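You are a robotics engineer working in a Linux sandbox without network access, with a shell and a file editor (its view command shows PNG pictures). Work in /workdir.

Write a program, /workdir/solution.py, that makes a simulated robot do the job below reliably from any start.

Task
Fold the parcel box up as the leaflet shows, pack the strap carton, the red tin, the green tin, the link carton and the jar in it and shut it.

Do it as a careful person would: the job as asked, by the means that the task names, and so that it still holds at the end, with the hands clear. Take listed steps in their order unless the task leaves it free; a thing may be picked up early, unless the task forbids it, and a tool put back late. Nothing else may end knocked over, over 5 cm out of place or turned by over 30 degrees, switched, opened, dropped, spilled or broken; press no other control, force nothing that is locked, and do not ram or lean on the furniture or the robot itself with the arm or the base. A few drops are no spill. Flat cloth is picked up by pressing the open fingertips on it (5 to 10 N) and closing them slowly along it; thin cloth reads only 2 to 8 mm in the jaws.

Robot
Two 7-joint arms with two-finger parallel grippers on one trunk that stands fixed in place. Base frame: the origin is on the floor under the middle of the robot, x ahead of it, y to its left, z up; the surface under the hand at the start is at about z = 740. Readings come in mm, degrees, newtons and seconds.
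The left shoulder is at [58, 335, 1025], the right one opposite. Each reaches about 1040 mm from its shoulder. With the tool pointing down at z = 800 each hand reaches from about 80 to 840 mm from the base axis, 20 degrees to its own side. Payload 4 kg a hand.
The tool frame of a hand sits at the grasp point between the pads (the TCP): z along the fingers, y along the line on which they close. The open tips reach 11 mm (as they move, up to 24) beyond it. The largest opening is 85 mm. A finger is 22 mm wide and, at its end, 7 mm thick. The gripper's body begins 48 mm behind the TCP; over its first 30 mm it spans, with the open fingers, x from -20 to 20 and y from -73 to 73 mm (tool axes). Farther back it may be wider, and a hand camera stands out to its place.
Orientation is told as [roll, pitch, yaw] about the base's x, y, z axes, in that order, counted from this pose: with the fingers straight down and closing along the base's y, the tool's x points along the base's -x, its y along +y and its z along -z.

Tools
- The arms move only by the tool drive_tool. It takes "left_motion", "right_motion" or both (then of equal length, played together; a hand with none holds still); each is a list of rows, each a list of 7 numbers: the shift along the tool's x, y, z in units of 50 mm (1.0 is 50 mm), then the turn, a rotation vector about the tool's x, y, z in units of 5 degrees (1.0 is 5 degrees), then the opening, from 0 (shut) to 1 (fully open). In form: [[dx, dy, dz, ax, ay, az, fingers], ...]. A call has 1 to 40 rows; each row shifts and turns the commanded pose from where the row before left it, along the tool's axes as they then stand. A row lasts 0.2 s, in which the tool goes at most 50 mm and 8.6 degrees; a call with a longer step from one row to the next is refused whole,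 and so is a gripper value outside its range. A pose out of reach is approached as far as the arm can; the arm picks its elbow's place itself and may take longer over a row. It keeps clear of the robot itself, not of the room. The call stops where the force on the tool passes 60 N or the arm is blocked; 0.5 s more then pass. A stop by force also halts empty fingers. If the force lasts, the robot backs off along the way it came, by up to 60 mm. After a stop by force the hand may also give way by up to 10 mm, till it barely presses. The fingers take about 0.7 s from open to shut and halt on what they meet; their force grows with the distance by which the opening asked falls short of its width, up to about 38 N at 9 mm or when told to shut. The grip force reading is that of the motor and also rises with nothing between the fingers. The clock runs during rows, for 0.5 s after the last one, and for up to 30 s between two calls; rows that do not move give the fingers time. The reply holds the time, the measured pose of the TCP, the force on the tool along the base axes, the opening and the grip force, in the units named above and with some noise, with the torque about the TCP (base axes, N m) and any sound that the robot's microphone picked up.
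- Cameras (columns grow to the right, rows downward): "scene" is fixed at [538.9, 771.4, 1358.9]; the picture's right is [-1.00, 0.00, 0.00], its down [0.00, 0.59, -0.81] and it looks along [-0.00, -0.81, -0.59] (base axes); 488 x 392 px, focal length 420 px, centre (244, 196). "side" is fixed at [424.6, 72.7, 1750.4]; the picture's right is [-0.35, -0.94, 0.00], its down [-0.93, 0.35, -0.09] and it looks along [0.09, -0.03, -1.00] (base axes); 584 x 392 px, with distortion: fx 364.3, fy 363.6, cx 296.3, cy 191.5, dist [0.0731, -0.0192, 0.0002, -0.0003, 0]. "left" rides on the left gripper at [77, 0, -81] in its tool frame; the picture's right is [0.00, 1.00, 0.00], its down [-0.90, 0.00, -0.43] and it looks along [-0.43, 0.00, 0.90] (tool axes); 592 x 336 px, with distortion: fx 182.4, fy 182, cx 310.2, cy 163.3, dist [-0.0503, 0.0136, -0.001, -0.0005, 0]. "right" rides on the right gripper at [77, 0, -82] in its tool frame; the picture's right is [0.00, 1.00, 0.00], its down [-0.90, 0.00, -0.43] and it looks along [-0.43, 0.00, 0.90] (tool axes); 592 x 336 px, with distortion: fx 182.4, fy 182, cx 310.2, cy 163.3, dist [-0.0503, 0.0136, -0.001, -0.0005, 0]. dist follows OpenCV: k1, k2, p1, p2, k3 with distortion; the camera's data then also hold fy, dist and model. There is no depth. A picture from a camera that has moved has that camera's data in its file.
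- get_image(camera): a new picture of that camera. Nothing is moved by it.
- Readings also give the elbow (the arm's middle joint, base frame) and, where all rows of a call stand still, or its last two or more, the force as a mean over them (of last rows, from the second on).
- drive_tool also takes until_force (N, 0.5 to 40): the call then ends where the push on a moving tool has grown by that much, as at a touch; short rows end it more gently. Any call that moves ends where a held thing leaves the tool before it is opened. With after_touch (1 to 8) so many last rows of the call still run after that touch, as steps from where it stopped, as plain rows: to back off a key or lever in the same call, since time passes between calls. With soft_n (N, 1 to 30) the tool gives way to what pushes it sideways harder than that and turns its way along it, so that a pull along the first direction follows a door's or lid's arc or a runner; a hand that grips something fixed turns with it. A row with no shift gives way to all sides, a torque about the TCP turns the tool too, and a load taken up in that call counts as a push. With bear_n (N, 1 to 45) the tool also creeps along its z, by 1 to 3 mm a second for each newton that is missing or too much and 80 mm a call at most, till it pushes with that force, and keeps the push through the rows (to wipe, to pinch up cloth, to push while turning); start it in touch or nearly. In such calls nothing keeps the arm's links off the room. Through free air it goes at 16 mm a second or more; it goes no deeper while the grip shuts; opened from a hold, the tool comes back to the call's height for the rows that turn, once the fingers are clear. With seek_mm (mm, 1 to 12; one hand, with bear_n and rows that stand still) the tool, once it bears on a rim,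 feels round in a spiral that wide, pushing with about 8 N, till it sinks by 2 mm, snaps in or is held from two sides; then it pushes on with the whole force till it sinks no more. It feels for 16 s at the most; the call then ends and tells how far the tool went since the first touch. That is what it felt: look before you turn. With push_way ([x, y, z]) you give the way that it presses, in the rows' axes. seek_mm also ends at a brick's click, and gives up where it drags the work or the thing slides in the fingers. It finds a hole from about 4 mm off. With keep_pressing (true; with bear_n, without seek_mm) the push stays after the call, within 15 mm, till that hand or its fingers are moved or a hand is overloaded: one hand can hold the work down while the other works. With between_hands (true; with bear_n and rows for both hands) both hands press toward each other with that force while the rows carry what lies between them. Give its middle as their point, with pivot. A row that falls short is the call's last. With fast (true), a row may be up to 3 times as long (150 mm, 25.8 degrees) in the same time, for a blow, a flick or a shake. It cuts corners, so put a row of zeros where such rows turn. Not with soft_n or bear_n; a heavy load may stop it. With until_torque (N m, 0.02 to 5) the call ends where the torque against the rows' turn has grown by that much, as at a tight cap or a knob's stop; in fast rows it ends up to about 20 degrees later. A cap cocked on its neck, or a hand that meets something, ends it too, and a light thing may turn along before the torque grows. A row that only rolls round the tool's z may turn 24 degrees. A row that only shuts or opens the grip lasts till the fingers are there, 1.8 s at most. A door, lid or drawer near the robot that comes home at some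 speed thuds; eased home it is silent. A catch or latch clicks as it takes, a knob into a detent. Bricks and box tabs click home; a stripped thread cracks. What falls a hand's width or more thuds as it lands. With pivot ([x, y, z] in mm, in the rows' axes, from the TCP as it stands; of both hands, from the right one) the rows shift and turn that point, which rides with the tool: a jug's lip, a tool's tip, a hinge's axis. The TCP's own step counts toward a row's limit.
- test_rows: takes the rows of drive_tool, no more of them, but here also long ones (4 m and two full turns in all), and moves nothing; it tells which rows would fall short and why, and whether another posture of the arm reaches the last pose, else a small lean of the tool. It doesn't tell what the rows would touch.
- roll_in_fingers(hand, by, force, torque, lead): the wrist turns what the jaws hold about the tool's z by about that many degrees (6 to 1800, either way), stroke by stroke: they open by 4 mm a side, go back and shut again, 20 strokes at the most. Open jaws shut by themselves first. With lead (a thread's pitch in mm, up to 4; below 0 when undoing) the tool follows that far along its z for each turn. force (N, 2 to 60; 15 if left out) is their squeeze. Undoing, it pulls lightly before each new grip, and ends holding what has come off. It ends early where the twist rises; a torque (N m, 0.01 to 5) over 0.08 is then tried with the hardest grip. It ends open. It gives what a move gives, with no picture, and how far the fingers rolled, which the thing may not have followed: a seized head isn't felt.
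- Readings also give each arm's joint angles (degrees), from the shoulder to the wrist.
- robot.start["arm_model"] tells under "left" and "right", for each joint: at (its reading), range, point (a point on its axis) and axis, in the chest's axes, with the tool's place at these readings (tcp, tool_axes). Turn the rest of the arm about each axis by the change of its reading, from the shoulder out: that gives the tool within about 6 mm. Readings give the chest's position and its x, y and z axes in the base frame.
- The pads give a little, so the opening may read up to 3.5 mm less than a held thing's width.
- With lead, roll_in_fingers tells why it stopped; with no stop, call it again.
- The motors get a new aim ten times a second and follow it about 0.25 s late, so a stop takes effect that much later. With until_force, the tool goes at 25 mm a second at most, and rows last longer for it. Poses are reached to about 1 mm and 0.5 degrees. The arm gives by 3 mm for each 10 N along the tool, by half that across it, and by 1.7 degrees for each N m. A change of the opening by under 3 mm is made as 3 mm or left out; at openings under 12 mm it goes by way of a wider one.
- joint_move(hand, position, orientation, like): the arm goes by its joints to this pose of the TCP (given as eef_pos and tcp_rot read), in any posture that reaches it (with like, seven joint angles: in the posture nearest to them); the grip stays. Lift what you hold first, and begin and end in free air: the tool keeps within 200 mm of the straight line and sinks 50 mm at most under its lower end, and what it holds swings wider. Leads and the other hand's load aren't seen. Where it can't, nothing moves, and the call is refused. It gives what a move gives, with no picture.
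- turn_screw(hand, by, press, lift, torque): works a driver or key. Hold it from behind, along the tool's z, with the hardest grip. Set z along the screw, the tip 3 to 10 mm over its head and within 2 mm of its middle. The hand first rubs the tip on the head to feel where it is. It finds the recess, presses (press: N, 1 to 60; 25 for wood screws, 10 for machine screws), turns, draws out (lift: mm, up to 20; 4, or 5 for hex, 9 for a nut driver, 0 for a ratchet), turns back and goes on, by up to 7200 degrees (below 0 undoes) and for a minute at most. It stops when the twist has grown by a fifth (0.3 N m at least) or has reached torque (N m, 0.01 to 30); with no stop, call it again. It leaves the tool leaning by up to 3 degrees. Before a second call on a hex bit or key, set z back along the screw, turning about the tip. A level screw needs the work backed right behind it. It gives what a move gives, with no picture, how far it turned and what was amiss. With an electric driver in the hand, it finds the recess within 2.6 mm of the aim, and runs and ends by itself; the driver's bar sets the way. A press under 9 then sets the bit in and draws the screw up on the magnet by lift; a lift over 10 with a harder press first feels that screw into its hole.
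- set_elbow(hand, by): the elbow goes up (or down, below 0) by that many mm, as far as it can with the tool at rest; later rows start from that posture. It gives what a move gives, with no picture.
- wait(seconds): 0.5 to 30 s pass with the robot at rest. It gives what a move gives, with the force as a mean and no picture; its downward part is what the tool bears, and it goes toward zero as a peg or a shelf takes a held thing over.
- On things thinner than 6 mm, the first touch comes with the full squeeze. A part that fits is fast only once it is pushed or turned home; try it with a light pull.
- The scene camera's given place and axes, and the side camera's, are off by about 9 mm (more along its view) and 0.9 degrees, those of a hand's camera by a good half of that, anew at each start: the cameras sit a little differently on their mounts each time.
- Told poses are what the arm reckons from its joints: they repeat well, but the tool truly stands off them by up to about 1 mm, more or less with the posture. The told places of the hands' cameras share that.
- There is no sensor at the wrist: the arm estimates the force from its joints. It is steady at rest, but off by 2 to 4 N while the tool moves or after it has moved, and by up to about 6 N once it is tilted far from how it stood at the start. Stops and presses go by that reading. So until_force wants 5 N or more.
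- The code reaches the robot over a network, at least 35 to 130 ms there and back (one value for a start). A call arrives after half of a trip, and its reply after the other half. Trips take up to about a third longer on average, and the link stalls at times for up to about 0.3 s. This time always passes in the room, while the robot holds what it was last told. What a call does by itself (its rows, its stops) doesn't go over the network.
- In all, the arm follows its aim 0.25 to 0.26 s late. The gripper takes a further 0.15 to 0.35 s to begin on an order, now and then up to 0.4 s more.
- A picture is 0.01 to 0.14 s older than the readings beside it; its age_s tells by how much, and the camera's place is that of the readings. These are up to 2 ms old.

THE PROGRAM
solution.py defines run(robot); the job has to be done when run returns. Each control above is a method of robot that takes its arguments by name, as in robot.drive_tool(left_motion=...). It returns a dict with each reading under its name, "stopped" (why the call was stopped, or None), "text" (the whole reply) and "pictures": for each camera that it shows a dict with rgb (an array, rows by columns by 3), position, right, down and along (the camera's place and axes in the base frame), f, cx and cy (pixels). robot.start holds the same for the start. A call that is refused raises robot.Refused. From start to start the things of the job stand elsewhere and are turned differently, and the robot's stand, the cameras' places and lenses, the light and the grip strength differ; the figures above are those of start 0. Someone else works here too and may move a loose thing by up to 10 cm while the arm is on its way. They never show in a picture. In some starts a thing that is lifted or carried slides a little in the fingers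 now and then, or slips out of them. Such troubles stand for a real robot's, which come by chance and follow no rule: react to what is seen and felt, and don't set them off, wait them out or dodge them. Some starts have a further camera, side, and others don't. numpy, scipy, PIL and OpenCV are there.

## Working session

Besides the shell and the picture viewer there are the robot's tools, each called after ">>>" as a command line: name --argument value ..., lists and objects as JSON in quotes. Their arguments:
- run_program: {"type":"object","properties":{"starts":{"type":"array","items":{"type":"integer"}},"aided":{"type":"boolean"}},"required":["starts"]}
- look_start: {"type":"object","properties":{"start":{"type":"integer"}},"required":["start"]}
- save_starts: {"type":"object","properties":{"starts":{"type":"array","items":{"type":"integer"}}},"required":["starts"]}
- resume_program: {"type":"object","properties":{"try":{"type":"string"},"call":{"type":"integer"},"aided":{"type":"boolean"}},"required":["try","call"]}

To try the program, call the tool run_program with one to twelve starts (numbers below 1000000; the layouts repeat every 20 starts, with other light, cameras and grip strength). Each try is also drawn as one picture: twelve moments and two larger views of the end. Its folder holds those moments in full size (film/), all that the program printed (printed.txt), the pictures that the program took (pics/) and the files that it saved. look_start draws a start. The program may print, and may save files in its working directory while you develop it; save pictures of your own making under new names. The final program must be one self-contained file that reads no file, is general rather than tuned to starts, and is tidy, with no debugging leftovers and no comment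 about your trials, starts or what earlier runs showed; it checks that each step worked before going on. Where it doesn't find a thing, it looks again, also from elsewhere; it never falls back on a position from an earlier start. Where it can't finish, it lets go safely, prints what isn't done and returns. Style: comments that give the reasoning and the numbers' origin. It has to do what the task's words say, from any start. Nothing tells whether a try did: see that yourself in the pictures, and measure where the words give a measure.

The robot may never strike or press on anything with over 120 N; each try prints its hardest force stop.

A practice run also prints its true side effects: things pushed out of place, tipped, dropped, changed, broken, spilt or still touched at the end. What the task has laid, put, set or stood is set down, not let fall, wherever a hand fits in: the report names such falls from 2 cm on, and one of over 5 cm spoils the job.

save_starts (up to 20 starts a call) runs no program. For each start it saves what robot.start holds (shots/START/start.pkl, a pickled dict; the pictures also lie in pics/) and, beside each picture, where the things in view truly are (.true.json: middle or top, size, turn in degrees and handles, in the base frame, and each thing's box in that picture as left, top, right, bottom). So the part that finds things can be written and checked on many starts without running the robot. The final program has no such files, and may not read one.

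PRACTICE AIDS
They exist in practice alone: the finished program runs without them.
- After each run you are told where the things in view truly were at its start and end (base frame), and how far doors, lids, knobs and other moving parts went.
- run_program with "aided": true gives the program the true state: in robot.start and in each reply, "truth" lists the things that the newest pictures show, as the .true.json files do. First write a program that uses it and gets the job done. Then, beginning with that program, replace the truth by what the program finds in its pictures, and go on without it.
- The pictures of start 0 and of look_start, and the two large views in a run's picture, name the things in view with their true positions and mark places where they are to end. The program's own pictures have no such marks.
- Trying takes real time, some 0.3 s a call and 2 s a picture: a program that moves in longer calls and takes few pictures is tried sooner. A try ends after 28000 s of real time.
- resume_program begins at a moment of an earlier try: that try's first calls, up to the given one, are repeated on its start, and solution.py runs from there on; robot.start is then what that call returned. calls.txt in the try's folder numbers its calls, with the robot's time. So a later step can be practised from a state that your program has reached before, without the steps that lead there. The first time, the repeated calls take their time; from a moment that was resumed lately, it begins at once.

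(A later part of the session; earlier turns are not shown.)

```bash
cd /workdir/w; ls; wc -l p/*.py; cat p/a_model.py
```

```text
__pycache__
a.png
all_scene0.png
all_scene1.png
all_side0.png
all_side1.png
b.png
build.py
c.png
ck_ajar.pkl
ck_backup.pkl
ck_down.pkl
ck_dragged.pkl
ck_ears.pkl
ck_flap.pkl
ck_front.pkl
ck_front2.pkl
ck_over.pkl
ck_pinched.pkl
ck_rolled.pkl
ck_sides.pkl
ck_tucked.pkl
ck_up.pkl
ck_upright.pkl
ck_wings.pkl
dev.py
dv.py
ex.py
grip.png
mont.py
ortho.npy
ortho.py
outl.py
p
q18.pkl
rect.py
show.py
sol.py
t.py
t2.py
t3.py
t4.py
truth17.pkl
up.py
  145 p/a_model.py
  227 p/b_vision.py
  136 p/c_rig.py
  185 p/d_job.py
  377 p/e_fold.py
 1070 total
"""Fold the parcel box, pack the five things and shut the lid.

One hand holds the light card down while the other bends a panel with its shut fingertips.
The hand cameras are calibrated on the flat blank; after that a model of the card, fitted to
its outline against the table, tells where the box is and how far each crease stands.
Units: mm, degrees, newtons.
"""
import cv2
import numpy as np
from scipy.ndimage import map_coordinates
from scipy.spatial.transform import Rotation

X, Y, Z = np.eye(3)
HANDS = ("left", "right")
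OTHER = {"left": "right", "right": "left"}
SIGN = {"left": 1, "right": -1}          # the sign of y on a hand's own side


class Hitch(Exception):
    """A step did not go as it should."""


def sind(a):
    return np.sin(np.radians(a))


def cosd(a):
    return np.cos(np.radians(a))


def wrap(a):
    return (a + 180.0) % 360.0 - 180.0


def heading(v):
    return float(np.degrees(np.arctan2(v[1], v[0])))


def level(a):
    """The horizontal unit vector of a heading."""
    return np.array([cosd(a), sind(a), 0.0])


def turned(axis, a):
    return Rotation.from_rotvec(np.radians(a) * np.asarray(axis, float)).as_matrix()


# ---------------------------------------------------------------------------------------------
# The card. Box frame: origin under the middle of the base, x along the long side, y toward the
# lid. The figures are the blank's cutting pattern, as measured in hand camera pictures.
# ---------------------------------------------------------------------------------------------
CARD = 3.0                               # thickness; the creases lie at half of it
WALL = 43.0                              # from crease to edge or crease, for all four walls
SIDE_X, EAR_Y, BASE_Y = 106.5, 65.7, 69.0
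WING_X, FLAP_Y, TUCK = 102.0, 240.0, 35.0    # TUCK: the depth of the wings and the flap
LID = FLAP_Y - BASE_Y - WALL
FRONT_EDGE = -159.7


def _pattern():
    """name: (parent, a point of its crease, the way from the crease to its edge, outline)."""
    def whole(half):
        return half + [(-x, y) for x, y in half[::-1]]
    cut = {
        "base": (None, (0, 0), (0, 1), whole([(SIDE_X, -BASE_Y), (SIDE_X, BASE_Y)])),
        "front": ("base", (0, -BASE_Y), (0, -1), whole([(108, -112), (108, -BASE_Y)])),
        "top": ("front", (0, -112), (0, -1), whole([(104, -119), (104, -112)])),
        "inner": ("top", (0, -119), (0, -1), whole([(100.7, FRONT_EDGE), (103.7, -119)])),
        "back": ("base", (0, BASE_Y), (0, 1), whole([(SIDE_X, BASE_Y), (SIDE_X, 112)])),
        "lid": ("back", (0, 112), (0, 1), whole([(WING_X, 112), (WING_X, FLAP_Y)])),
        "flap": ("lid", (0, FLAP_Y), (0, 1), whole([(96.5, FLAP_Y), (85.5, 275.3)])),
    }
    for s in (-1, 1):
        for name, parent, crease, way, outline in (
            ("side", "base", (SIDE_X, 0), (1, 0), [(SIDE_X, -66), (149.5, -66), (149.5, 66), (SIDE_X, 66)]),
            ("front ear", ("side", s), (0, -EAR_Y), (0, -1),
             [(110, -66), (147.7, -66), (147.7, -100.5), (138, -120.8), (110, -120.8)]),
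            ("back ear", ("side", s), (0, EAR_Y), (0, 1),
             [(110, 66), (147.7, 66), (147.7, 97), (137.5, 116.5), (110, 116.5)]),
            ("wing", "lid", (WING_X, 0), (1, 0),
             [(WING_X, 119), (108, 120.2), (113.8, 123.4), (123.3, 132.8), (130.5, 143.5), (137, 158),
              (137, 221), (WING_X, 235)]),
            ("tab", "inner", (0, 0), (0, -1), [(41, FRONT_EDGE), (76, FRONT_EDGE), (76, -162.7), (41, -162.7)]),
        ):
            cut[name, s] = (parent, (s * crease[0], crease[1]), (s * way[0], way[1]),
                            [(s * x, y) for x, y in outline])
    return cut


PATTERN = _pattern()


def _rim():
    """Points every 5 mm along all outlines: their panel, place and the edge's direction."""
    panel, place, along = [], [], []
    for i, (_, _, _, outline) in enumerate(PATTERN.values()):
        for a, b in zip(np.array(outline, float), np.roll(outline, -1, 0)):
            length = np.linalg.norm(b - a)
            for t in np.arange(3.5, length - 3, 5.0):
                panel.append(i)
                place.append([*(a + (b - a) * t / length), 0])
                along.append([*(b - a) / length, 0])
    return np.array(panel), np.array(place), np.array(along)


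RIM_PANEL, RIM_PLACE, RIM_ALONG = _rim()


class Box:
    """Where the card lies, and the angle of each crease (0 is flat, 90 is square)."""

    def __init__(self, origin, yaw, angles=()):
        self.origin, self.yaw, self.angles = np.array(origin, float), float(yaw), dict(angles)

    def but(self, angles=(), shift=(0, 0), turn=0.0):
        return Box(self.origin + [*shift[:2], 0], self.yaw + turn, {**self.angles, **dict(angles)})

    def world(self, point):
        return self.origin + np.asarray(point, float) @ turned(Z, self.yaw).T

    def local(self, point):
        return (np.asarray(point, float) - self.origin) @ turned(Z, self.yaw)

    def panels(self):
        """For each panel the turn and shift that take its flat place to its true one."""
        placed = {None: (turned(Z, self.yaw), self.origin)}
        for name, (parent, crease, way, _) in PATTERN.items():
            R, t = placed[parent]
            # The three creases of the rolled front spring back about alike, so one angle serves them.
            if angle := self.angles.get("front" if name in ("top", "inner") else name):
                fold = turned((way[1], -way[0], 0), angle)
                pivot = np.array([*crease, CARD / 2])
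                R, t = R @ fold, t + R @ (pivot - fold @ pivot)
            placed[name] = (R, t)
        return [placed[name] for name in PATTERN]

    def solids(self):
        """The corners of each panel, on both of its faces."""
        return [np.array([(x, y, z) for x, y in outline for z in (0, CARD)]) @ R.T + t
                for (R, t), (_, _, _, outline) in zip(self.panels(), PATTERN.values())]

    def carry(self, panel, flat, shift=1):
        """Points of the flat blank, each on its panel, in the base frame (directions: shift=0)."""
        R, t = (np.array(part) for part in zip(*self.panels()))
        return np.einsum("nij,nj->ni", R[panel], flat) + shift * t[panel]
```

```bash
cd /workdir/w; cat p/e_fold.py
```

```text
# ---------------------------------------------------------------------------------------------
# Folding.
# ---------------------------------------------------------------------------------------------
# A crease that is held at an angle for 6 s comes to rest at 0.6 of it.
SETTLE, KEEP = 6.5, 0.6
GIVE = 9.0                               # arms and card give: a crease bends that much less than asked
HALF_X, HALF_Y = 11.0, 7.0               # the shut fingertips' half size along the tool's x and y
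STIFFNESS = 3.0                          # N for each mm that the tool is asked into a thing


def lowest(pose):
    """How far the fingertips' lowest corner lies under their middle."""
    return HALF_X * abs(pose.axes[2, 0]) + (HALF_Y + pose.gap / 2) * abs(pose.axes[2, 1])


def standing(pose):
    """The pose raised so that its lowest corner is where its middle was."""
    return pose.but(Z * lowest(pose))


class Folder(Eyes):
    """The steps of the leaflet."""

    def attempt(self, what, step, *arguments):
        """Runs a step until it reports that it worked. After a hitch the box is looked at afresh."""
        self.doubts = {}
        for number in range(TRIES):
            try:
                if step(*arguments, number):
                    return
            except (Hitch, self.rig.robot.Refused) as hitch:
                print(f"{what}: {hitch}")
                self.locate()
        raise Hitch(f"{what} did not work")

    def begin(self, frame, waiting):
        """Takes the working hand to where it waits, clear of the place that the other will hold."""
        self.withdraw(frame.other)
        self.travel(frame.hand, waiting)

    def hold(self, hand, pose, force, bias=(0, 0, 0), height=None):
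        """Sets a hand on the card and presses. bias loads it against the push that is to come."""
        pose = standing(pose)
        self.travel(hand, pose.but(Z * 5), height)
        self.rig.move(hand, pose.but(-Z * force / STIFFNESS), step=3, still=3)
        felt = self.rig.force(hand)[2]
        if felt < 0.3 * force:
            raise Hitch("the holding hand found nothing to press on")
        # A leaning hand is softer, so the rest of the way goes by the force that the first part gave.
        self.rig.move(hand, pose.but(bias - Z * force / STIFFNESS * min(force / felt, 2)), step=3, still=2)

    def reaching_lean(self, frame, x, y):
        """The least lean toward its own side with which a hand reaches a spot on the table."""
        return next((tilt for tilt in range(0, 22, 2)
                     if self.rig.span(frame.hand, frame.pose(x, y, 0, 0, (tilt, 0))) < FARTHEST), 22)

    def pusher(self, frame, crease, outward, lean=0.0):
        """Poses of the shut fingers by where their face is: how far out from a crease, and how high.

        The fingers lean in by 1.5 degrees, so that it is the pushing face that meets the table.
        """
        camera = 0 if outward % 180 else frame.ahead

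        def at(out, z):
            x, y, _ = np.array([*crease, 0]) + level(outward) * (out + HALF_Y)
            return standing(frame.pose(x, y, z, camera, (1.5, outward + 180), (lean, 0)))
        return at

    def bite(self, hand, at, depth, force):
        """Sets the fingers on the table and presses them against a flat panel's edge.

        No finger gets under 3 mm card, but friction lifts an edge that is pressed with about 20 N.
        Gives how far the fingers had to be asked into the card for that force.
        """
        self.travel(hand, at(depth + 7, 6))
        self.rig.move(hand, at(depth + 5, -4), step=3, still=1)
        self.rig.move(hand, at(depth - 12, -4), step=4, still=2)
        felt = self.rig.force(hand) @ (at(1, 0).tip - at(0, 0).tip)
        preload = 12 * float(np.clip(force / max(felt, 1), 1, 1.9))
        self.rig.move(hand, at(depth - preload, -3), step=4, still=1)
        return preload

    def lift_panel(self, hand, at, depth, force):
        """Lifts a flat panel by its edge to about 50 degrees; it springs back to about 25."""
        preload = self.bite(hand, at, depth, force)
        self.rig.move(hand, *[at(depth * cosd(a) - preload * (1 - a / 120), 0.3 + (depth - 7) * sind(a) + min(a / 3, 2))
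                              for a in range(4, 49, 4)], step=4.5)
        self.rig.move(hand, at(depth - 8, depth), at(depth + 8, 0.7 * depth), step=12)

    def bend_panel(self, hand, at, depth, angle):
        """Gets under a panel that stands off the table, bends it to an angle and lets it set."""
        arm, scale = 0.72 * depth, depth / WALL
        self.rig.move(hand, at(depth + 8, 5), step=12)
        self.rig.move(hand, at(depth - 2, 6), at(30.5 * scale, 17 * scale), at(15.5 * scale, 25 * scale),
                      *[at(arm * cosd(a) - 1.5 * sind(a), 1.5 + arm * sind(a) + 1.5 * cosd(a))
                        for a in np.linspace(90, angle, 6)], step=4.5)
        self.rig.wait(SETTLE)
        self.rig.move(hand, at(0, depth), at(20, depth + 15), step=10)

    def crease(self, hand, name, at, depth, force, angle):
        """Folds a side, a wing or the flap while the other hand holds."""
        self.doubts[name] = (0, 120)
        if self.box.angles.get(name, 0) < 15:
            self.lift_panel(hand, at, depth, force)
        else:
            self.travel(hand, at(depth + 8, depth))
        self.bend_panel(hand, at, depth, angle)
        self.box.angles[name] = KEEP * (angle - GIVE)

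    def freest(self, frame, spots):
        """The first of some spots for the fingers that has room around it, else the one with most."""
        room = self.room.clearance([frame.point(*spot) for spot in spots])
        return spots[int(np.argmax(np.minimum(room, 30)))]

    def hold_across(self, frame, x, y, bias=0.0):
        """The other hand presses with two fingertips, so that the card can't turn, leaning out of the way."""
        self.hold(frame.other, frame.pose(x, y, CARD, 0, (25, 180), gap=51), 34, bias * level(frame.way(0)))

    def fold_side(self, side, number):
        """Beyond about 140 degrees the ears meet the flat walls and bend back, so the side stops there."""
        frame, name = Frame(self.box, side), ("side", side)
        _, y = self.freest(frame, [(165, y) for y in (0, -15, 15, -30, 30, -45, 45)])
        self.begin(frame, frame.pose(175, y, 130, frame.ahead))
        self.hold_across(frame, -45, y)
        self.crease(frame.hand, name, self.pusher(frame, (SIDE_X, y), 0), WALL, 21 + 3 * number, 160)
        self.doubts.update({(ear, side): (-45, 6) for ear in ("front ear", "back ear")})
        self.locate()
        return self.box.angles[name] > 75

    def fold_ears(self, side, number):
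        """The ears stand upright on the side; the fingers sweep each of them round, inward.

        They push low down and flat on: higher up they would tip the side in and jam the ear on the card.
        """
        frame = Frame(self.box, side)
        names = {-1: ("front ear", side), 1: ("back ear", side)}
        self.doubts = {**{name: (-45, 120) for name in names.values()}, ("side", side): (60, 105)}
        self.begin(frame, frame.pose(175, 0, 130, frame.ahead))
        self.hold_across(frame, -45, 0)
        for end, name in names.items():
            now = self.box.angles.get(name, 0)
            if now > 70:
                continue

            def at(a, z=8.0):
                along, behind = np.array([-sind(a), end * cosd(a)]), np.array([cosd(a), end * sind(a)])
                x, y = [SIDE_X, end * EAR_Y] + 36 * along + (HALF_X + CARD / 2) * behind
                return frame.pose(x, y, z, end * max(a, 0) + 180 * (end * sind(frame.ahead) < 0))
            self.travel(frame.hand, at(min(now, 0) - 25, 60), 70)
            self.rig.move(frame.hand, *[at(a) for a in np.linspace(min(now, 0) - 25, 145, 20)], step=9)
            self.rig.wait(SETTLE)
            self.rig.move(frame.hand, *[at(a) for a in range(130, 69, -15)], at(70, 70), step=12)
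            self.box.angles[name] = 87
        # The ears' sweep leaves the side leaning out; it stays where it is pushed, within a few degrees.
        square = self.pusher(frame, (SIDE_X, 0), 0)
        self.travel(frame.hand, square(25, 28), 70)
        self.rig.move(frame.hand, square(-0.5, 28), step=4, still=4)
        self.rig.move(frame.hand, square(25, 28), step=12)
        self.locate()
        return min(self.box.angles[name] for name in names.values()) > 65

    def plan_slide(self, ideal, spots, supported):
        """The best place near the ideal x to which the box slides without touching anything.

        spots need room for the fingers there, and the supported points must be on the table.
        """
        box, room = self.box, self.room
        rim = box.carry(RIM_PANEL, RIM_PLACE)
        rim = box.local(rim[rim[:, 2] < self.table + 30][::3])
        askew = wrap(2 * (box.yaw + 90)) / 2
        options = []
        for turn in np.linspace(0, -askew, 1 + int(abs(askew) / 4)):
            for dx in range(-200, 201, 10):
                for dy in range(-140, 141, 20):
                    goal = box.but(shift=(dx, dy), turn=turn)
                    cost = (abs(goal.origin[0] - ideal) + 0.5 * abs(goal.origin[1]) + 3 * abs(askew + turn)
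                            + 0.15 * np.hypot(dx, dy) + 20 * bool(dx or dy or turn)
                            + 20 * max(0, 15 - room.inside(goal.world([*supported, *spots])).min())
                            + 10 * max(0, 30 - room.clearance(goal.world(spots)).min()))
                    options.append((cost, dx, dy, turn))
        # What already lies close to the card may stay so, but mustn't come closer.
        least = np.minimum(room.clearance(box.world(rim)) - 2, 8)
        for _, dx, dy, turn in sorted(options):
            way = [box.but(shift=(dx * t, dy * t), turn=turn * t).world(rim) for t in np.linspace(1, 0, 12, False)]
            if all(np.all(room.clearance(points) >= least) for points in way):
                return box.but(shift=(dx, dy), turn=turn)
        return box

    def map_room(self):
        """Looks to both sides of the box for what stands there now."""
        views = []
        for hand in HANDS:
            self.withdraw(OTHER[hand])
            views += [self.look(hand, self.box.world((0, 50, 0)) + Y * SIGN[hand] * out, camera * SIGN[hand], 380)
                      for out, camera in ((150, -90), (40, 0))]
        box, share = self.read(views)
        if share > 0.55:
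            self.box = box
        self.room = Room(views, self.box)

    def slide(self, ideal, spots, supported, number):
        """Takes the box by a side wall and slides it to where the next steps are in reach."""
        self.map_room()
        goal = self.plan_slide(ideal(self.room.edge(0)), np.array(spots, float), np.array(supported, float))
        start, turn = self.box, goal.yaw - self.box.yaw
        if np.linalg.norm(goal.origin - start.origin) < 5 and abs(turn) < 2:
            return True
        hand = "left" if start.origin[1] + goal.origin[1] > 0 else "right"
        self.withdraw(OTHER[hand])

        def grip(t, z=22.0, gap=0.0):
            frame = Frame.of(start.but(shift=(goal.origin - start.origin) * t, turn=turn * t), hand)
            return frame.pose(SIDE_X, 10, z, frame.ahead, gap=gap)
        self.travel(hand, grip(0, 60, 36))
        self.rig.move(hand, grip(0, gap=36), step=12)
        self.rig.move(hand, grip(0), still=4)
        self.rig.move(hand, *[grip(t) for t in np.linspace(0.2, 1, 5)], step=10, still=1)
        self.rig.move(hand, grip(1, gap=30), still=4)
        self.box = goal
        self.locate()
        return np.linalg.norm(self.box.origin - goal.origin) < 20 or number > 0

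    def roll_front(self, frame, force):
        """Rolls the front wall, its top and the inner wall over the ears, and stays on the inner wall."""
        hand, lean = frame.hand, self.reaching_lean(frame, 0, -180)
        at = self.pusher(frame, (0, -BASE_Y), 270, lean)
        self.begin(frame, at(105, 130))
        self.hold(frame.other, frame.pose(-15, 52, CARD, -30, (30, 150)), 30, -10 * level(frame.way(90)))
        if self.box.angles.get("front", 0) < 25:
            # A first lift creases the card, so that its edge stands off the table.
            depth = -FRONT_EDGE - BASE_Y
            preload = self.bite(hand, at, depth, force)
            self.rig.move(hand, at(depth - preload - 1, 12), at(depth - preload - 5, 26), at(65, 34), step=4)
            self.rig.move(hand, at(89, 30), at(100, 15), at(98, 0), step=8)
            # The edge then rides on the fingers' face, up and over. Pushed lower down, the front
            # wall would go past upright and lever the sides apart.
            way = [at(88 * cosd(a) - 7, 88 * sind(a) - 4.5 - a / 40) for a in np.linspace(4, 75, 13)]
            way += [at(-3, 82), at(-21, 78), at(-35, 64)]
        else:
            # Once it has been rolled and let go, it stays curled, with its edge some 65 mm up.
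            self.travel(hand, at(75, 50))
            way = [at(35, 58), at(10, 64), at(-12, 64), at(-30, 58)]
        self.rig.move(hand, *way, standing(frame.pose(0, -33, 47, 0, (max(12, lean), 0))), step=5)
        here = self.rig.aim[frame.other]
        self.rig.free_move(frame.other, here.but(8 * level(frame.way(90)) - 14 * here.axes[:, 2]), step=20)
        self.rig.free_move(frame.other, here.but(-60 * level(frame.way(0)) + 120 * Z))

    def lock_front(self, frame):
        """One hand squeezes both walls together, which sets the tabs over their slots; the other presses."""
        def pinch(y, z, gap):
            return frame.pose(-62, y, z, 180, (12, 180), gap=gap)
        # The inner finger comes down close to the fold, which squares the narrow top and pushes the
        # ears down. Pressed at its edge, the inner wall would bend over them and leave the tabs too high.
        self.travel(frame.other, pinch(-65.5, 62, 23))
        self.rig.move(frame.other, pinch(-65.5, 36, 23), step=3, still=6)
        above = frame.pose(35, -64, 80, 0, (12, 0))
        self.rig.free_move(frame.hand, self.rig.aim[frame.hand].but(z=above.tip[2]), above, step=15)
        self.rig.move(frame.other, pinch(-64.5, 21, 23), step=3, still=2)
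        # Shutting without sinking lets the tabs glide over the base.
        self.rig.move(frame.other, pinch(-65, 23, 14), pinch(-65, 24, 0), step=0.5, still=3)
        self.rig.move(frame.other, pinch(-65, 20, 0), step=2, still=1)
        self.hold(frame.hand, above.but(z=self.table + 47), 30, height=80)
        self.rig.move(frame.other, pinch(-65, 20, 40), still=5)
        self.rig.free_move(frame.other, pinch(-65, 110, 40))

    def fold_front(self, number):
        frame = Frame.of(self.box, "left" if self.box.world((0, -120, 0))[1] > 0 else "right")
        self.doubts = {"front": (0, 90)}
        if self.box.angles.get("front", 0) < 80:
            self.rig.clicks = 0
            self.roll_front(frame, 21 + 3 * number)
            self.lock_front(frame)
        # The fold comes down square, and the tabs to the bottom of their slots, only at over 30 N.
        self.withdraw(frame.other)
        for x in (0,) if self.rig.clicks >= 2 else (58, -58):        # each tab clicks as it takes
            self.lift(frame.hand)
            self.hold(frame.hand, frame.pose(x, -64, 46, 0), 38, height=70)
        self.box.angles["front"] = 90
        self.locate()
        return self.box.angles["front"] > 80 and (self.rig.clicks >= 2 or number > 0)

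    def fold_wing(self, side, number):
        frame, name = Frame(self.box, side), ("wing", side)
        _, y = self.freest(frame, [(153, y) for y in (189, 178, 200, 168, 210)])
        self.begin(frame, frame.pose(165, y, 130, frame.ahead))
        self.hold_across(frame, -30, y, 5)
        self.crease(frame.hand, name, self.pusher(frame, (WING_X, y), 0), TUCK, 21 + 3 * number, 162 + 3 * number)
        self.locate(150)
        return self.box.angles[name] > 84

    def lid_frame(self):
        """The frame of the hand that is nearer to the flap, and where along the flap it works."""
        frame = Frame.of(self.box, "left" if self.box.world((0, FLAP_Y, 0))[1] > 0 else "right")
        x = next((x for x in (0, 20, 40) if not self.reaching_lean(frame, x, 292)), 55)
        return frame, x, self.reaching_lean(frame, x, 292)

    def fold_flap(self, number):
        """The flap is left short of square: its spring against the front wall keeps the lid shut."""
        frame, x, lean = self.lid_frame()
        at = self.pusher(frame, (x, FLAP_Y), 90, lean)
        self.begin(frame, at(TUCK + 7, 130))
        self.hold(frame.other, frame.pose(x, 150, CARD, 180, (22, 270)), 34, 4 * level(frame.way(90)))
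        self.crease(frame.hand, "flap", at, TUCK, 23 + 3 * number, 120)
        self.locate(150)
        return self.box.angles["flap"] > 58

    def hold_corner(self, frame):
        """The other hand presses on a front corner, where the lid and its wings pass it."""
        self.hold(frame.other, frame.pose(-110, -61, 42.5, 180, (20, 180)), 22)

    @staticmethod
    def on_lid(back, lid, out=LID):
        """y and z of the point on the lid's outer face that lies out mm from its crease."""
        both = back + lid
        return (BASE_Y + WALL * cosd(back) + out * cosd(both) + CARD / 2 * sind(both),
                CARD / 2 + WALL * sind(back) + out * sind(both) - CARD / 2 * cosd(both))

    def swing_lid(self, frame, x, lean, lid):
        """Pushes the back wall upright and the lid on to an angle, lets both set and eases off."""
        def at(y, z):
            # The camera's side of the fingers is straight for 70 mm, so the lid's edge slides along it.
            return frame.pose(x, y + HALF_X, z, 90, (1.5, 270), (lean, 0))
        now = self.box.angles["back"], self.box.angles["lid"]
        y, z = self.on_lid(*now)
        self.travel(frame.hand, at(min(y + 28, 252), max(z - 40, 8)))
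        # The fingers rise faster than the lid's edge: friction then pulls the lid straight, not crooked.
        way = [at(y, z - below) for back, below in zip(np.linspace(now[0], 90, 7), np.linspace(36, 10, 7))
               for y, z in [self.on_lid(back, now[1] + 6)] if z - below > 8]
        over = [at(*self.on_lid(90, a, 116)) for a in (25, 45, lid) if now[1] + 10 < a <= lid]
        self.rig.move(frame.hand, *way, *over, step=8)
        self.rig.wait(SETTLE)
        self.box.angles.update(back=KEEP * 90, lid=KEEP * lid)
        away = [at(*self.on_lid(back, KEEP * lid, 116)) for back in (85, 70, 55, 42)]
        self.rig.move(frame.hand, *over[-2::-1], *away, away[-1].but(z=self.table + self.ceiling), step=10)

    def raise_back(self, number):
        """Lifts the lid by its flap, which creases the back wall, then pushes that wall upright."""
        self.doubts = {"back": (0, 90), "lid": (-9, 60)}
        frame, x, lean = self.lid_frame()
        self.begin(frame, frame.pose(x, FLAP_Y, self.ceiling, 0, (lean, 0)))
        self.hold_corner(frame)
        self.ceiling = 215.0
        if self.box.angles.get("back", 0) < 12:
            def pinch(a, gap, out=0.0, up=0.0):
                y, z = self.on_lid(a, 0)
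                return frame.pose(x, y + out, z + 14 + up, 0, (a / 3, 270), (lean, 0), gap=gap)
            self.travel(frame.hand, pinch(0, 46, 4, 40))
            self.rig.move(frame.hand, pinch(0, 46, 4), step=12)
            self.rig.move(frame.hand, pinch(0, 0), still=4)
            self.rig.move(frame.hand, *[pinch(a, 0) for a in range(5, 46, 5)], step=10)
            self.rig.wait(SETTLE)
            self.rig.move(frame.hand, *[pinch(a, 0) for a in (38, 31, 24)], step=10)
            self.rig.move(frame.hand, pinch(24, 46), still=4)
            self.rig.free_move(frame.hand, pinch(24, 46, 4, 60), step=15)
            self.box.angles.update(back=22, lid=0)
        self.swing_lid(frame, x, lean, 0)
        self.locate()
        return self.box.angles["back"] > 35

    def fold(self):
        for side in SIDES:
            self.attempt("folding a side", self.fold_side, side)
        for side in SIDES[::-1]:
            self.attempt("folding two ears", self.fold_ears, side)
        facing = sind(self.box.yaw) < 0              # the front wall is toward the robot
        self.attempt("sliding the box", self.slide, lambda edge: 440 if facing else 490, [(0, -178, 0)],
                     [(x, y, 0) for x in (-80, 80) for y in (-145, 110)])
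        self.attempt("folding the front", self.fold_front)
        self.attempt("sliding the box", self.slide, lambda edge: 410 if facing else 560,
                     [(-153, 189, 0), (153, 189, 0), (-40, 292, 0), (40, 292, 0)],
                     [(x, y, 0) for x in (-100, 100) for y in (-60, 260)])
        for side in SIDES:
            self.attempt("folding a wing", self.fold_wing, side)
        self.attempt("folding the flap", self.fold_flap)
        self.attempt("raising the back wall", self.raise_back)
```

```bash
cd /workdir/w; cat p/c_rig.py p/d_job.py; cat dv.py
```

```text
# ---------------------------------------------------------------------------------------------
# The arms.
# ---------------------------------------------------------------------------------------------
DOWN = np.diag([-1.0, 1.0, -1.0])        # the tool's axes at roll, pitch and yaw 0
STROKE = 85.3                            # the jaws' largest opening
CAMERA_OUT, CAMERA_UP = 77.0, 105.0      # the hand camera, from the shut fingertips
WRIST = 309.5                            # from the TCP back to the wrist, by the arm model
NEAREST, FARTHEST = 262.0, 712.0         # shoulder to wrist; the elbow's ends are at 243 and 735


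def tip_length(gap):
    """How far the fingertips lie beyond the TCP: they swing on links, from 24 mm shut to 11 open."""
    return 24.1 - 0.535 * (65.9 - np.sqrt(66.6 ** 2 - (9.6 + gap / 2) ** 2))


class Pose:
    """A hand by the middle of its fingertips, the heading of its camera, its lean and its gap.

    lean is a horizontal vector: the way in which the tool's top leans, and by how many degrees.
    """

    def __init__(self, tip, camera, lean=(0, 0, 0), gap=0.0):
        self.tip, self.camera, self.gap = np.array(tip, float), float(camera), float(gap)
        self.lean = np.array([lean[0], lean[1], 0.0])
        self.axes = turned(np.cross(Z, self.lean), 1.0) @ turned(Z, camera + 180) @ DOWN
        self.tcp = self.tip - self.axes[:, 2] * tip_length(self.gap)

    @classmethod
    def of(cls, tcp, axes, gap):
        up = -axes[:, 2]
        lean = level(heading(up)) * np.degrees(np.arccos(np.clip(up[2], -1, 1)))
        camera = heading(turned(np.cross(Z, lean), -1.0) @ axes[:, 0])
        return cls(tcp - up * tip_length(gap), camera, lean, gap)

    def but(self, shift=(0, 0, 0), z=None, **changes):
        tip = self.tip + shift
        if z is not None:
            tip[2] = z
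        return Pose(**{"tip": tip, "camera": self.camera, "lean": self.lean, "gap": self.gap, **changes})

    @property
    def wrist(self):
        return self.tcp - self.axes[:, 2] * WRIST


class Rig:
    """Turns way points into rows. It keeps the commanded poses, since rows count from those."""

    def __init__(self, robot):
        self.robot, self.last, self.clicks = robot, robot.start, 0
        chest, axes = np.array(self.last["chest position"]), np.array(self.last["chest axes"])
        self.shoulder = {h: chest + np.array(self.last["arm_model"][h]["point"][1]) @ axes for h in HANDS}
        self.aim = {h: self.pose(h, min(self.gap(h), STROKE)) for h in HANDS}

    def gap(self, hand):
        return max(float(self.last[hand + "_finger_gap"]), 0.0)

    def pose(self, hand, gap=None):
        """The measured pose, with the tips where they are at the given gap (else the one asked)."""
        axes = Rotation.from_euler("xyz", self.last[hand + "_tcp_rot"], degrees=True).as_matrix() @ DOWN
        return Pose.of(np.array(self.last[hand + "_eef_pos"], float), axes, self.aim[hand].gap if gap is None else gap)

    def force(self, hand):
        return np.array(self.last.get(hand + "_mean force", self.last[hand + "_ft_force"]), float)

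    def span(self, hand, pose):
        return float(np.linalg.norm(pose.wrist - self.shoulder[hand]))

    def wait(self, seconds):
        self.last = self.robot.wait(seconds=seconds)

    def drive(self, ways, step=40.0, still=0, **options):
        """Takes each hand through its way points, in rows of at most step mm and 8 degrees.

        A stop or a pose out of reach raises Hitch, except for a stop that the options ask for.
        """
        rows, ends = {h: [] for h in ways}, {h: [] for h in ways}
        now = {h: self.aim[h] for h in ways}
        for goals in zip(*ways.values()):
            goals = dict(zip(ways, goals))
            turns = {h: Rotation.from_matrix(now[h].axes.T @ goals[h].axes).as_rotvec(degrees=True) for h in ways}
            count = max(int(max(np.linalg.norm(goals[h].tcp - now[h].tcp) / step, np.linalg.norm(turns[h]) / 8)) + 1
                        for h in ways)
            for h in ways:
                for k in range(count):
                    axes = now[h].axes @ turned(turns[h], k / count)
                    shift = (goals[h].tcp - now[h].tcp) @ axes / count
                    rows[h].append([*map(float, shift / 50), *map(float, turns[h] / count / 5),
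                                    float(np.clip(goals[h].gap / STROKE, 0, 1))])
            now = goals
        for h in ways:
            rows[h] += [[0.0] * 6 + rows[h][-1][6:]] * still
        for first in range(0, len(rows[h]), 40):
            part = {h: rows[h][first:first + 40] for h in ways}
            self.last = self.robot.drive_tool(**{h + "_motion": part[h] for h in ways}, **options)
            self.clicks += self.last["text"].count("click")
            trouble = self.last["stopped"] or ("out of reach" in self.last["text"] and "a pose is out of reach")
            if trouble:
                # The robot then counts on from where the hand is.
                for h in ways:
                    self.aim[h] = self.pose(h, part[h][-1][6] * STROKE)
                if "until_force" in options and self.last["stopped"]:
                    return
                raise Hitch(trouble)
        self.aim.update(now)

    def move(self, hand, *way, **options):
        self.drive({hand: way}, **options)

    def free_move(self, hand, *way, **options):
        """A move of an empty hand. The robot may halt it once, taking what it touched for a load."""
        try:
            self.move(hand, *way, **options)
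        except Hitch as hitch:
            if "left the tool" not in str(hitch):
                raise
            self.move(hand, *way, **options)

    def route(self, hand, goal, height):
        """Way points up to a height, then over to above the goal.

        The wrist's roll ends where the camera would face the arm's own elbow, so the hand turns
        the way round that doesn't pass there.
        """
        start = self.aim[hand]
        roll = -SIGN[hand] * self.last[hand + "_joint angles"][6]
        arm = [heading(pose.wrist - self.shoulder[hand]) - 8 * SIGN[hand] for pose in (start, goal)]
        first = arm[0] + roll + wrap(start.camera - arm[0] - roll)
        last = arm[1] + wrap(goal.camera - arm[1])
        start, goal = start.but(z=max(start.tip[2], height)), goal.but(z=max(goal.tip[2], height))
        count = int(abs(last - first) / 60) + 1
        return [start] + [Pose(start.tip + (goal.tip - start.tip) * t, first + (last - first) * t,
                               start.lean + (goal.lean - start.lean) * t, goal.gap)
                          for t in np.arange(1, count + 1) / count]


# ---------------------------------------------------------------------------------------------
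# Finding the box.
# ---------------------------------------------------------------------------------------------
TABLE = 740.0                            # as the task tells it; a touch checks it
TRIES = 3
SIDES = (-1, 1)


class Frame:
    """The box's axes as one hand sees them: x is mirrored, if need be, to point to that hand's side."""

    def __init__(self, box, side):
        self.box, self.side = box, side
        self.hand = "left" if side * sind(box.yaw) > 0 else "right"
        self.other = OTHER[self.hand]
        self.ahead = 90 if sind(box.yaw) < 0 else 270      # the heading that leads away from the robot

    @classmethod
    def of(cls, box, hand):
        return cls(box, 1 if SIGN[hand] * sind(box.yaw) > 0 else -1)

    def way(self, angle):
        """The heading in the base frame of a heading in this one."""
        return self.box.yaw + (angle if self.side > 0 else 180 - angle)

    def point(self, x, y, z=0.0):
        return self.box.world((self.side * x, y, z))

    def local(self, point):
        return self.box.local(point) * [self.side, 1, 1]

    def pose(self, x, y, z, camera, *leans, gap=0.0):
        """leans: pairs of degrees and the heading toward which the tool's top leans."""
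        lean = sum((tilt * level(self.way(toward)) for tilt, toward in leans), np.zeros(3))
        return Pose(self.point(x, y, z), self.way(camera), lean, gap)


class Room:
    """The table's near edge, and how far each place on the table is from anything but the box."""

    def __init__(self, views, box):
        self.grid = Grid((560, 0, box.origin[2]), 560, 4.0)
        points = self.grid.points()
        bare, own = np.zeros((2, self.grid.size, self.grid.size), bool)
        for view in views:
            card, table = view.kinds(points)
            bare |= table
            own |= cv2.dilate(view.shadow(box.solids(), self.grid) & card, np.ones((3, 3), np.uint8)) > 0
        own |= self.grid.draw(box.solids()) > 0
        # The near edge: a line through the first bare cells of most columns.
        solid = cv2.morphologyEx(bare.astype(np.uint8), cv2.MORPH_OPEN, np.ones((5, 5), np.uint8))
        columns = np.flatnonzero(solid.any(0) & (np.abs(points[0, :, 1]) < 450))
        first = points[solid.argmax(0)[columns], columns, :2]
        half = len(first) // 2
        slope = np.median((first[-half:, 0] - first[:half, 0]) / (first[-half:, 1] - first[:half, 1]))
        self.edge = np.poly1d([slope, np.percentile(first[:, 0] - slope * first[:, 1], 35)])
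        taken = ~bare & ~own & (self.inside(points) > 8)
        self.taken = cv2.morphologyEx(taken.astype(np.uint8), cv2.MORPH_OPEN, np.ones((3, 3), np.uint8))
        self.distance = cv2.distanceTransform(1 - self.taken, cv2.DIST_L2, 5) * self.grid.cell

    def inside(self, points):
        """How far points lie beyond the near edge."""
        return points[..., 0] - self.edge(points[..., 1])

    def clearance(self, points):
        return self.grid.read(self.distance, np.atleast_2d(points))


class Eyes:
    """Moves the hands through free air, takes pictures with them and keeps track of the box."""

    def __init__(self, rig):
        self.rig, self.table = rig, TABLE
        self.mounts = {h: np.zeros(6) for h in HANDS}
        self.box = self.room = None
        self.doubts = {}                             # creases under work, with the range they may be in
        self.ceiling = 110.0                         # fingertips at this height clear the whole box

    def travel(self, hand, goal, height=None):
        """Through free air to a pose."""
        way = self.rig.route(hand, goal, self.table + (self.ceiling if height is None else height))
        self.rig.free_move(hand, *way, goal)

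    def lift(self, hand):
        """Lets go of any card and takes the hand off the work along its fingers, so that it drags nothing."""
        if self.rig.aim[hand].tip[2] < self.table + self.ceiling - 1:
            here = self.rig.pose(hand)
            if self.rig.gap(hand) > here.gap + 1.5:
                here = here.but(gap=min(self.rig.gap(hand) + 22, STROKE))
                self.rig.free_move(hand, here, still=4)
            self.rig.free_move(hand, here.but(-15 * here.axes[:, 2]), step=8)

    def withdraw(self, hand):
        """Parks a hand at its own side, out of the other's way and view."""
        goal = Pose((340, 470 * SIGN[hand], self.table + 230), 0)
        if np.linalg.norm(self.rig.aim[hand].tip - goal.tip) > 20:
            self.lift(hand)
            self.travel(hand, goal)

    def picture(self, hand):
        picture = self.rig.robot.get_image(camera=hand)["pictures"][hand]
        return View(picture, self.table, self.mounts[hand], self.room and self.room.edge)

    def look(self, hand, spot, camera=0.0, height=320.0):
        """A picture from about above a spot, or from as near to that as the arm gets."""
        # The camera looks 25 degrees toward the fingers, so it stands back a little.
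        pose = Pose(np.array([*spot[:2], self.table + height - CAMERA_UP])
                    + level(camera) * (0.22 * height - CAMERA_OUT), camera)
        outward = level(heading(pose.tip - self.rig.shoulder[hand]))
        while self.rig.span(hand, pose) > FARTHEST:
            pose = pose.but(-5 * outward)
        while self.rig.span(hand, pose) < NEAREST + 30:
            pose = pose.but(5 * outward)
        self.travel(hand, pose)
        self.rig.move(hand, pose, still=1)           # a picture may be 0.14 s old
        return self.picture(hand)

    def survey(self):
        """Finds the flat blank, feels for the table and calibrates both hand cameras."""
        views = [View(picture, TABLE) for picture in self.rig.last["pictures"].values()]
        for attempt in range(TRIES):
            self.box = search(views, Box((520, 0, self.table), 0), np.arange(0, 360, 5), 300)
            near = "left" if self.box.origin[1] > 0 else "right"
            self.withdraw(OTHER[near])
            if not attempt:
                self.feel_table(near)
            views = []
            for hand in (near, OTHER[near]):
                self.mounts[hand][:] = 0
                self.withdraw(OTHER[hand])
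                # Views from all round and from two heights tell the mount from the blank's place.
                for camera, height in ((0, 330), (-100, 250), (-170, 330), (80, 280)):
                    views.append(self.look(hand, self.box.world((0, 55, 0)), camera * SIGN[hand], height))
            self.box, share = fit(views, search(views, self.box, np.arange(-6, 7, 2), 40), calibrate=True)
            if share > 0.9:
                self.room = Room(views, self.box)
                return
            views = views[-4:]
        raise Hitch("the blank was not found")

    def feel_table(self, hand):
        above = Pose(self.box.world((0, 0, 30)), 0)
        self.travel(hand, above)
        self.rig.move(hand, above.but(-Z * 55), step=5, until_force=12)
        felt = self.rig.pose(hand).tip[2] - CARD
        self.rig.move(hand, above, step=10, still=3)
        self.rig.aim[hand] = self.rig.pose(hand)     # the stop left the commanded pose a little off
        if abs(felt - TABLE) > 2.5:                  # the arm's own error is over 1 mm
            self.table = self.box.origin[2] = felt

    def read(self, views):
        """Fits the box to pictures, first near where it was, then wherever it may have been pushed."""
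        best = (self.box, 0.0)
        for reach, turns in ((20, np.arange(-6, 7, 3)), (140, np.arange(-40, 41, 5))):
            box = search(views, self.box, turns, reach)
            for _ in range(2):
                box = fit(views, box)[0]
                for name, (low, high) in self.doubts.items():
                    box = scan(views, box, name, np.arange(low, high + 1, 3))
            slack = {name: 4.0 if name in self.doubts else 1.5 for name, angle in box.angles.items() if angle}
            best = max(best, fit(views, box, slack), key=lambda found: found[1])
            if best[1] > 0.85:
                break
        return best

    def locate(self, y=20.0):
        """Brings the box's place and angles up to date, looking again from elsewhere if need be.

        A wall shows against the table only from across the box, so there is a view from each side.
        """
        hand = "left" if self.box.origin[1] > 0 else "right"
        self.lift(hand)
        self.withdraw(OTHER[hand])
        views = []
        for camera, higher in ((0, 190), (-60, 230), (50, 260)):
            views += [self.look(hand, Frame.of(self.box, hand).point(x, y), camera * SIGN[hand], self.ceiling + higher)
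                      for x in (-70, 70)]
            box, share = self.read(views)
            if share > 0.8:
                break
        if share < 0.55:
            raise Hitch("the box was not found")
        self.box = box
"dev wrapper: records pictures and truth, checkpoints, logs"
import sys,pickle,os,traceback,numpy as np
sys.path.insert(0,'/workdir/w')
import sol, dev
from sol import *
np.set_printoptions(precision=1,suppress=True,linewidth=200)
class Spy:
    def __init__(s,robot): s.r=robot; s.start=robot.start; s.Refused=robot.Refused; s.n=0; s.pics=[]; s.T={}; s.note(robot.start); s.job=None
    def note(s,r):
        s.fresh={t['name']:t for t in r.get('truth',[])}; s.T.update(s.fresh)
    def __getattr__(s,k):
        f=getattr(s.r,k)
        def g(**kw):
            s.n+=1; r=f(**kw)
            if k=='get_image':
                s.note(r); j=s.job
                s.pics.append(dict(r['pictures'][kw['camera']],cam=kw['camera'],truth=r.get('truth'),n=s.n,mount=j and j.mounts.get(kw['camera'],np.zeros(6)).copy(),box=j and j.box and j.box.but(),aim=j and dict(j.rig.aim)))
            else:
                x=[l for l in r['text'].split('\n') if not l.startswith(('time_s','left_','right_','chest','left joints','right joints','stops so far'))]
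                if x: log('   TXT',s.n,' / '.join(x)[:230])
            return r
        return g
    def dump(s): pickle.dump(s.pics,open('pics.pkl','wb'))
LOG=[]
def log(*a): LOG.append(' '.join(str(x) for x in a)); open('log.txt','w').write('\n'.join(LOG)+'\n')
def short(n): return (n if isinstance(n,str) else ''.join(w[0] for w in n[0].split()).upper()+'-+'[n[1]>0])
def tname(n):
    if isinstance(n,str): return 'parcel box '+{'front':'front wall','top':'wall top','inner':'inner wall','back':'back wall','lid':'lid','flap':'lid flap'}[n]
    return 'parcel box '+('right ' if n[1]>0 else 'left ')+{'wing':'lid wing'}.get(n[0],n[0])
def state(j,spy,only=None):
    b=j.box; t=spy.fresh.get('parcel box'); s=f'box {b.origin[:2]} {b.yaw:.1f}'
    if t: s+=f" err {b.local(t['centre'])[:2]} {wrap(t['yaw']-b.yaw):.1f}"
    for n,a in b.angles.items():
        tr=spy.fresh.get(tname(n))
        if (only and n in only) or (tr and abs(tr['now']-a)>4): s+=f" {short(n)}={a:.0f}({tr['now']:.0f})" if tr else f" {short(n)}={a:.0f}"
    return s
def make(robot,cls,ck=None):
    spy=Spy(robot); j=cls(Rig(spy)); spy.job=j; j.spy=spy; j.skip=0
    if ck:
        d=pickle.load(open(ck,'rb')); j.__dict__.update(d['job']); j.rig.aim=d['aim']; spy.n=d['n']; j.skip=d['k']
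    j.k=0
    read,attempt=j.read,j.attempt
    def read2(views,*a,**k):
        doubts=j.doubts; b,s=read(views,*a,**k); old=j.box; j.box=b; log(f'  pic{len(spy.pics)-1} n{spy.n} share {s:.2f}',state(j,spy,doubts)); j.box=old; return b,s
    def attempt2(what,step,*a):
        j.k+=1
        if j.k<=j.skip: return
        pickle.dump(dict(job={k:v for k,v in j.__dict__.items() if k not in('rig','spy','read','attempt','skip','k')},aim=j.rig.aim,n=spy.n,k=j.k-1),open(f'ck{j.k}.pkl','wb'))
        log(f'STEP {j.k} call {spy.n} t={j.rig.last["time_s"]:.0f}',what,[x for x in a if not callable(x) and not isinstance(x,list)])
        def step2(*b):
            if b[-1]: log(' RETRY',b[-1])
            try: return step(*b)
            except Hitch as e: log(' HITCH',e,[l.strip() for l in traceback.format_exc().split('\n') if 'sol.py' in l][-4:-1]); raise
        return attempt(what,step2,*a)
    j.read,j.attempt=read2,attempt2
    return j
def guard(j,f):
    try: f()
    except Hitch as e: log('FAILED',e); print('FAILED',e)
    finally: j.spy.dump()
def peek(j,tag,frame=None,cams=('scene',),hands=HANDS):
    "true angles, box place and forces now"
    T={}
    for c in cams:
        r=j.spy.get_image(camera=c); T.update({t['name']:t for t in r.get('truth',[])})
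    b=frame.box if frame else j.box; t=T.get('parcel box'); s=f'  {tag} n{j.spy.n}'
    for h in hands:
        p=j.rig.pose(h).tip; F=j.rig.force(h)@turned(Z,b.yaw); L=b.local(p)
        if frame: L=L*[frame.side,1,1]; F=F*[frame.side,1,1]
        if L[2]<140: s+=f' {h[0]}{L} F{F}'
    if t: s+=f" | {b.local(t['centre'])} {wrap(t['yaw']-b.yaw):.1f} t{t['tilt']}"
    for n in PATTERN:
        if n!='base' and n[0]!='tab':
            tr=T.get(tname(n))
            if tr and abs(tr['now'])>1: s+=f" {short(n)}={tr['now']:.0f}"
    log(s)
def trace(j,frame,want=lambda p:p[2]<70,split=3,cams=('scene',),limit=None):
    mv=j.rig.move; n0=j.spy.n
    def move(h,*w,**k):
        if not want(frame.local(w[-1].tip)): return mv(h,*w,**k)
        parts=[[p] for p in w] if len(w)<=split else [w]
        for p in parts:
            mv(h,*p,**k); peek(j,frame.local(p[-1].tip),frame,cams)
        if limit and j.spy.n>n0+limit: raise SystemExit
    j.rig.move=move
def upto(j,f):
    def stop(*a): raise SystemExit
    j.locate=stop
    try: f()
    except SystemExit: pass
    except Hitch as e: log('HITCH',e)
```

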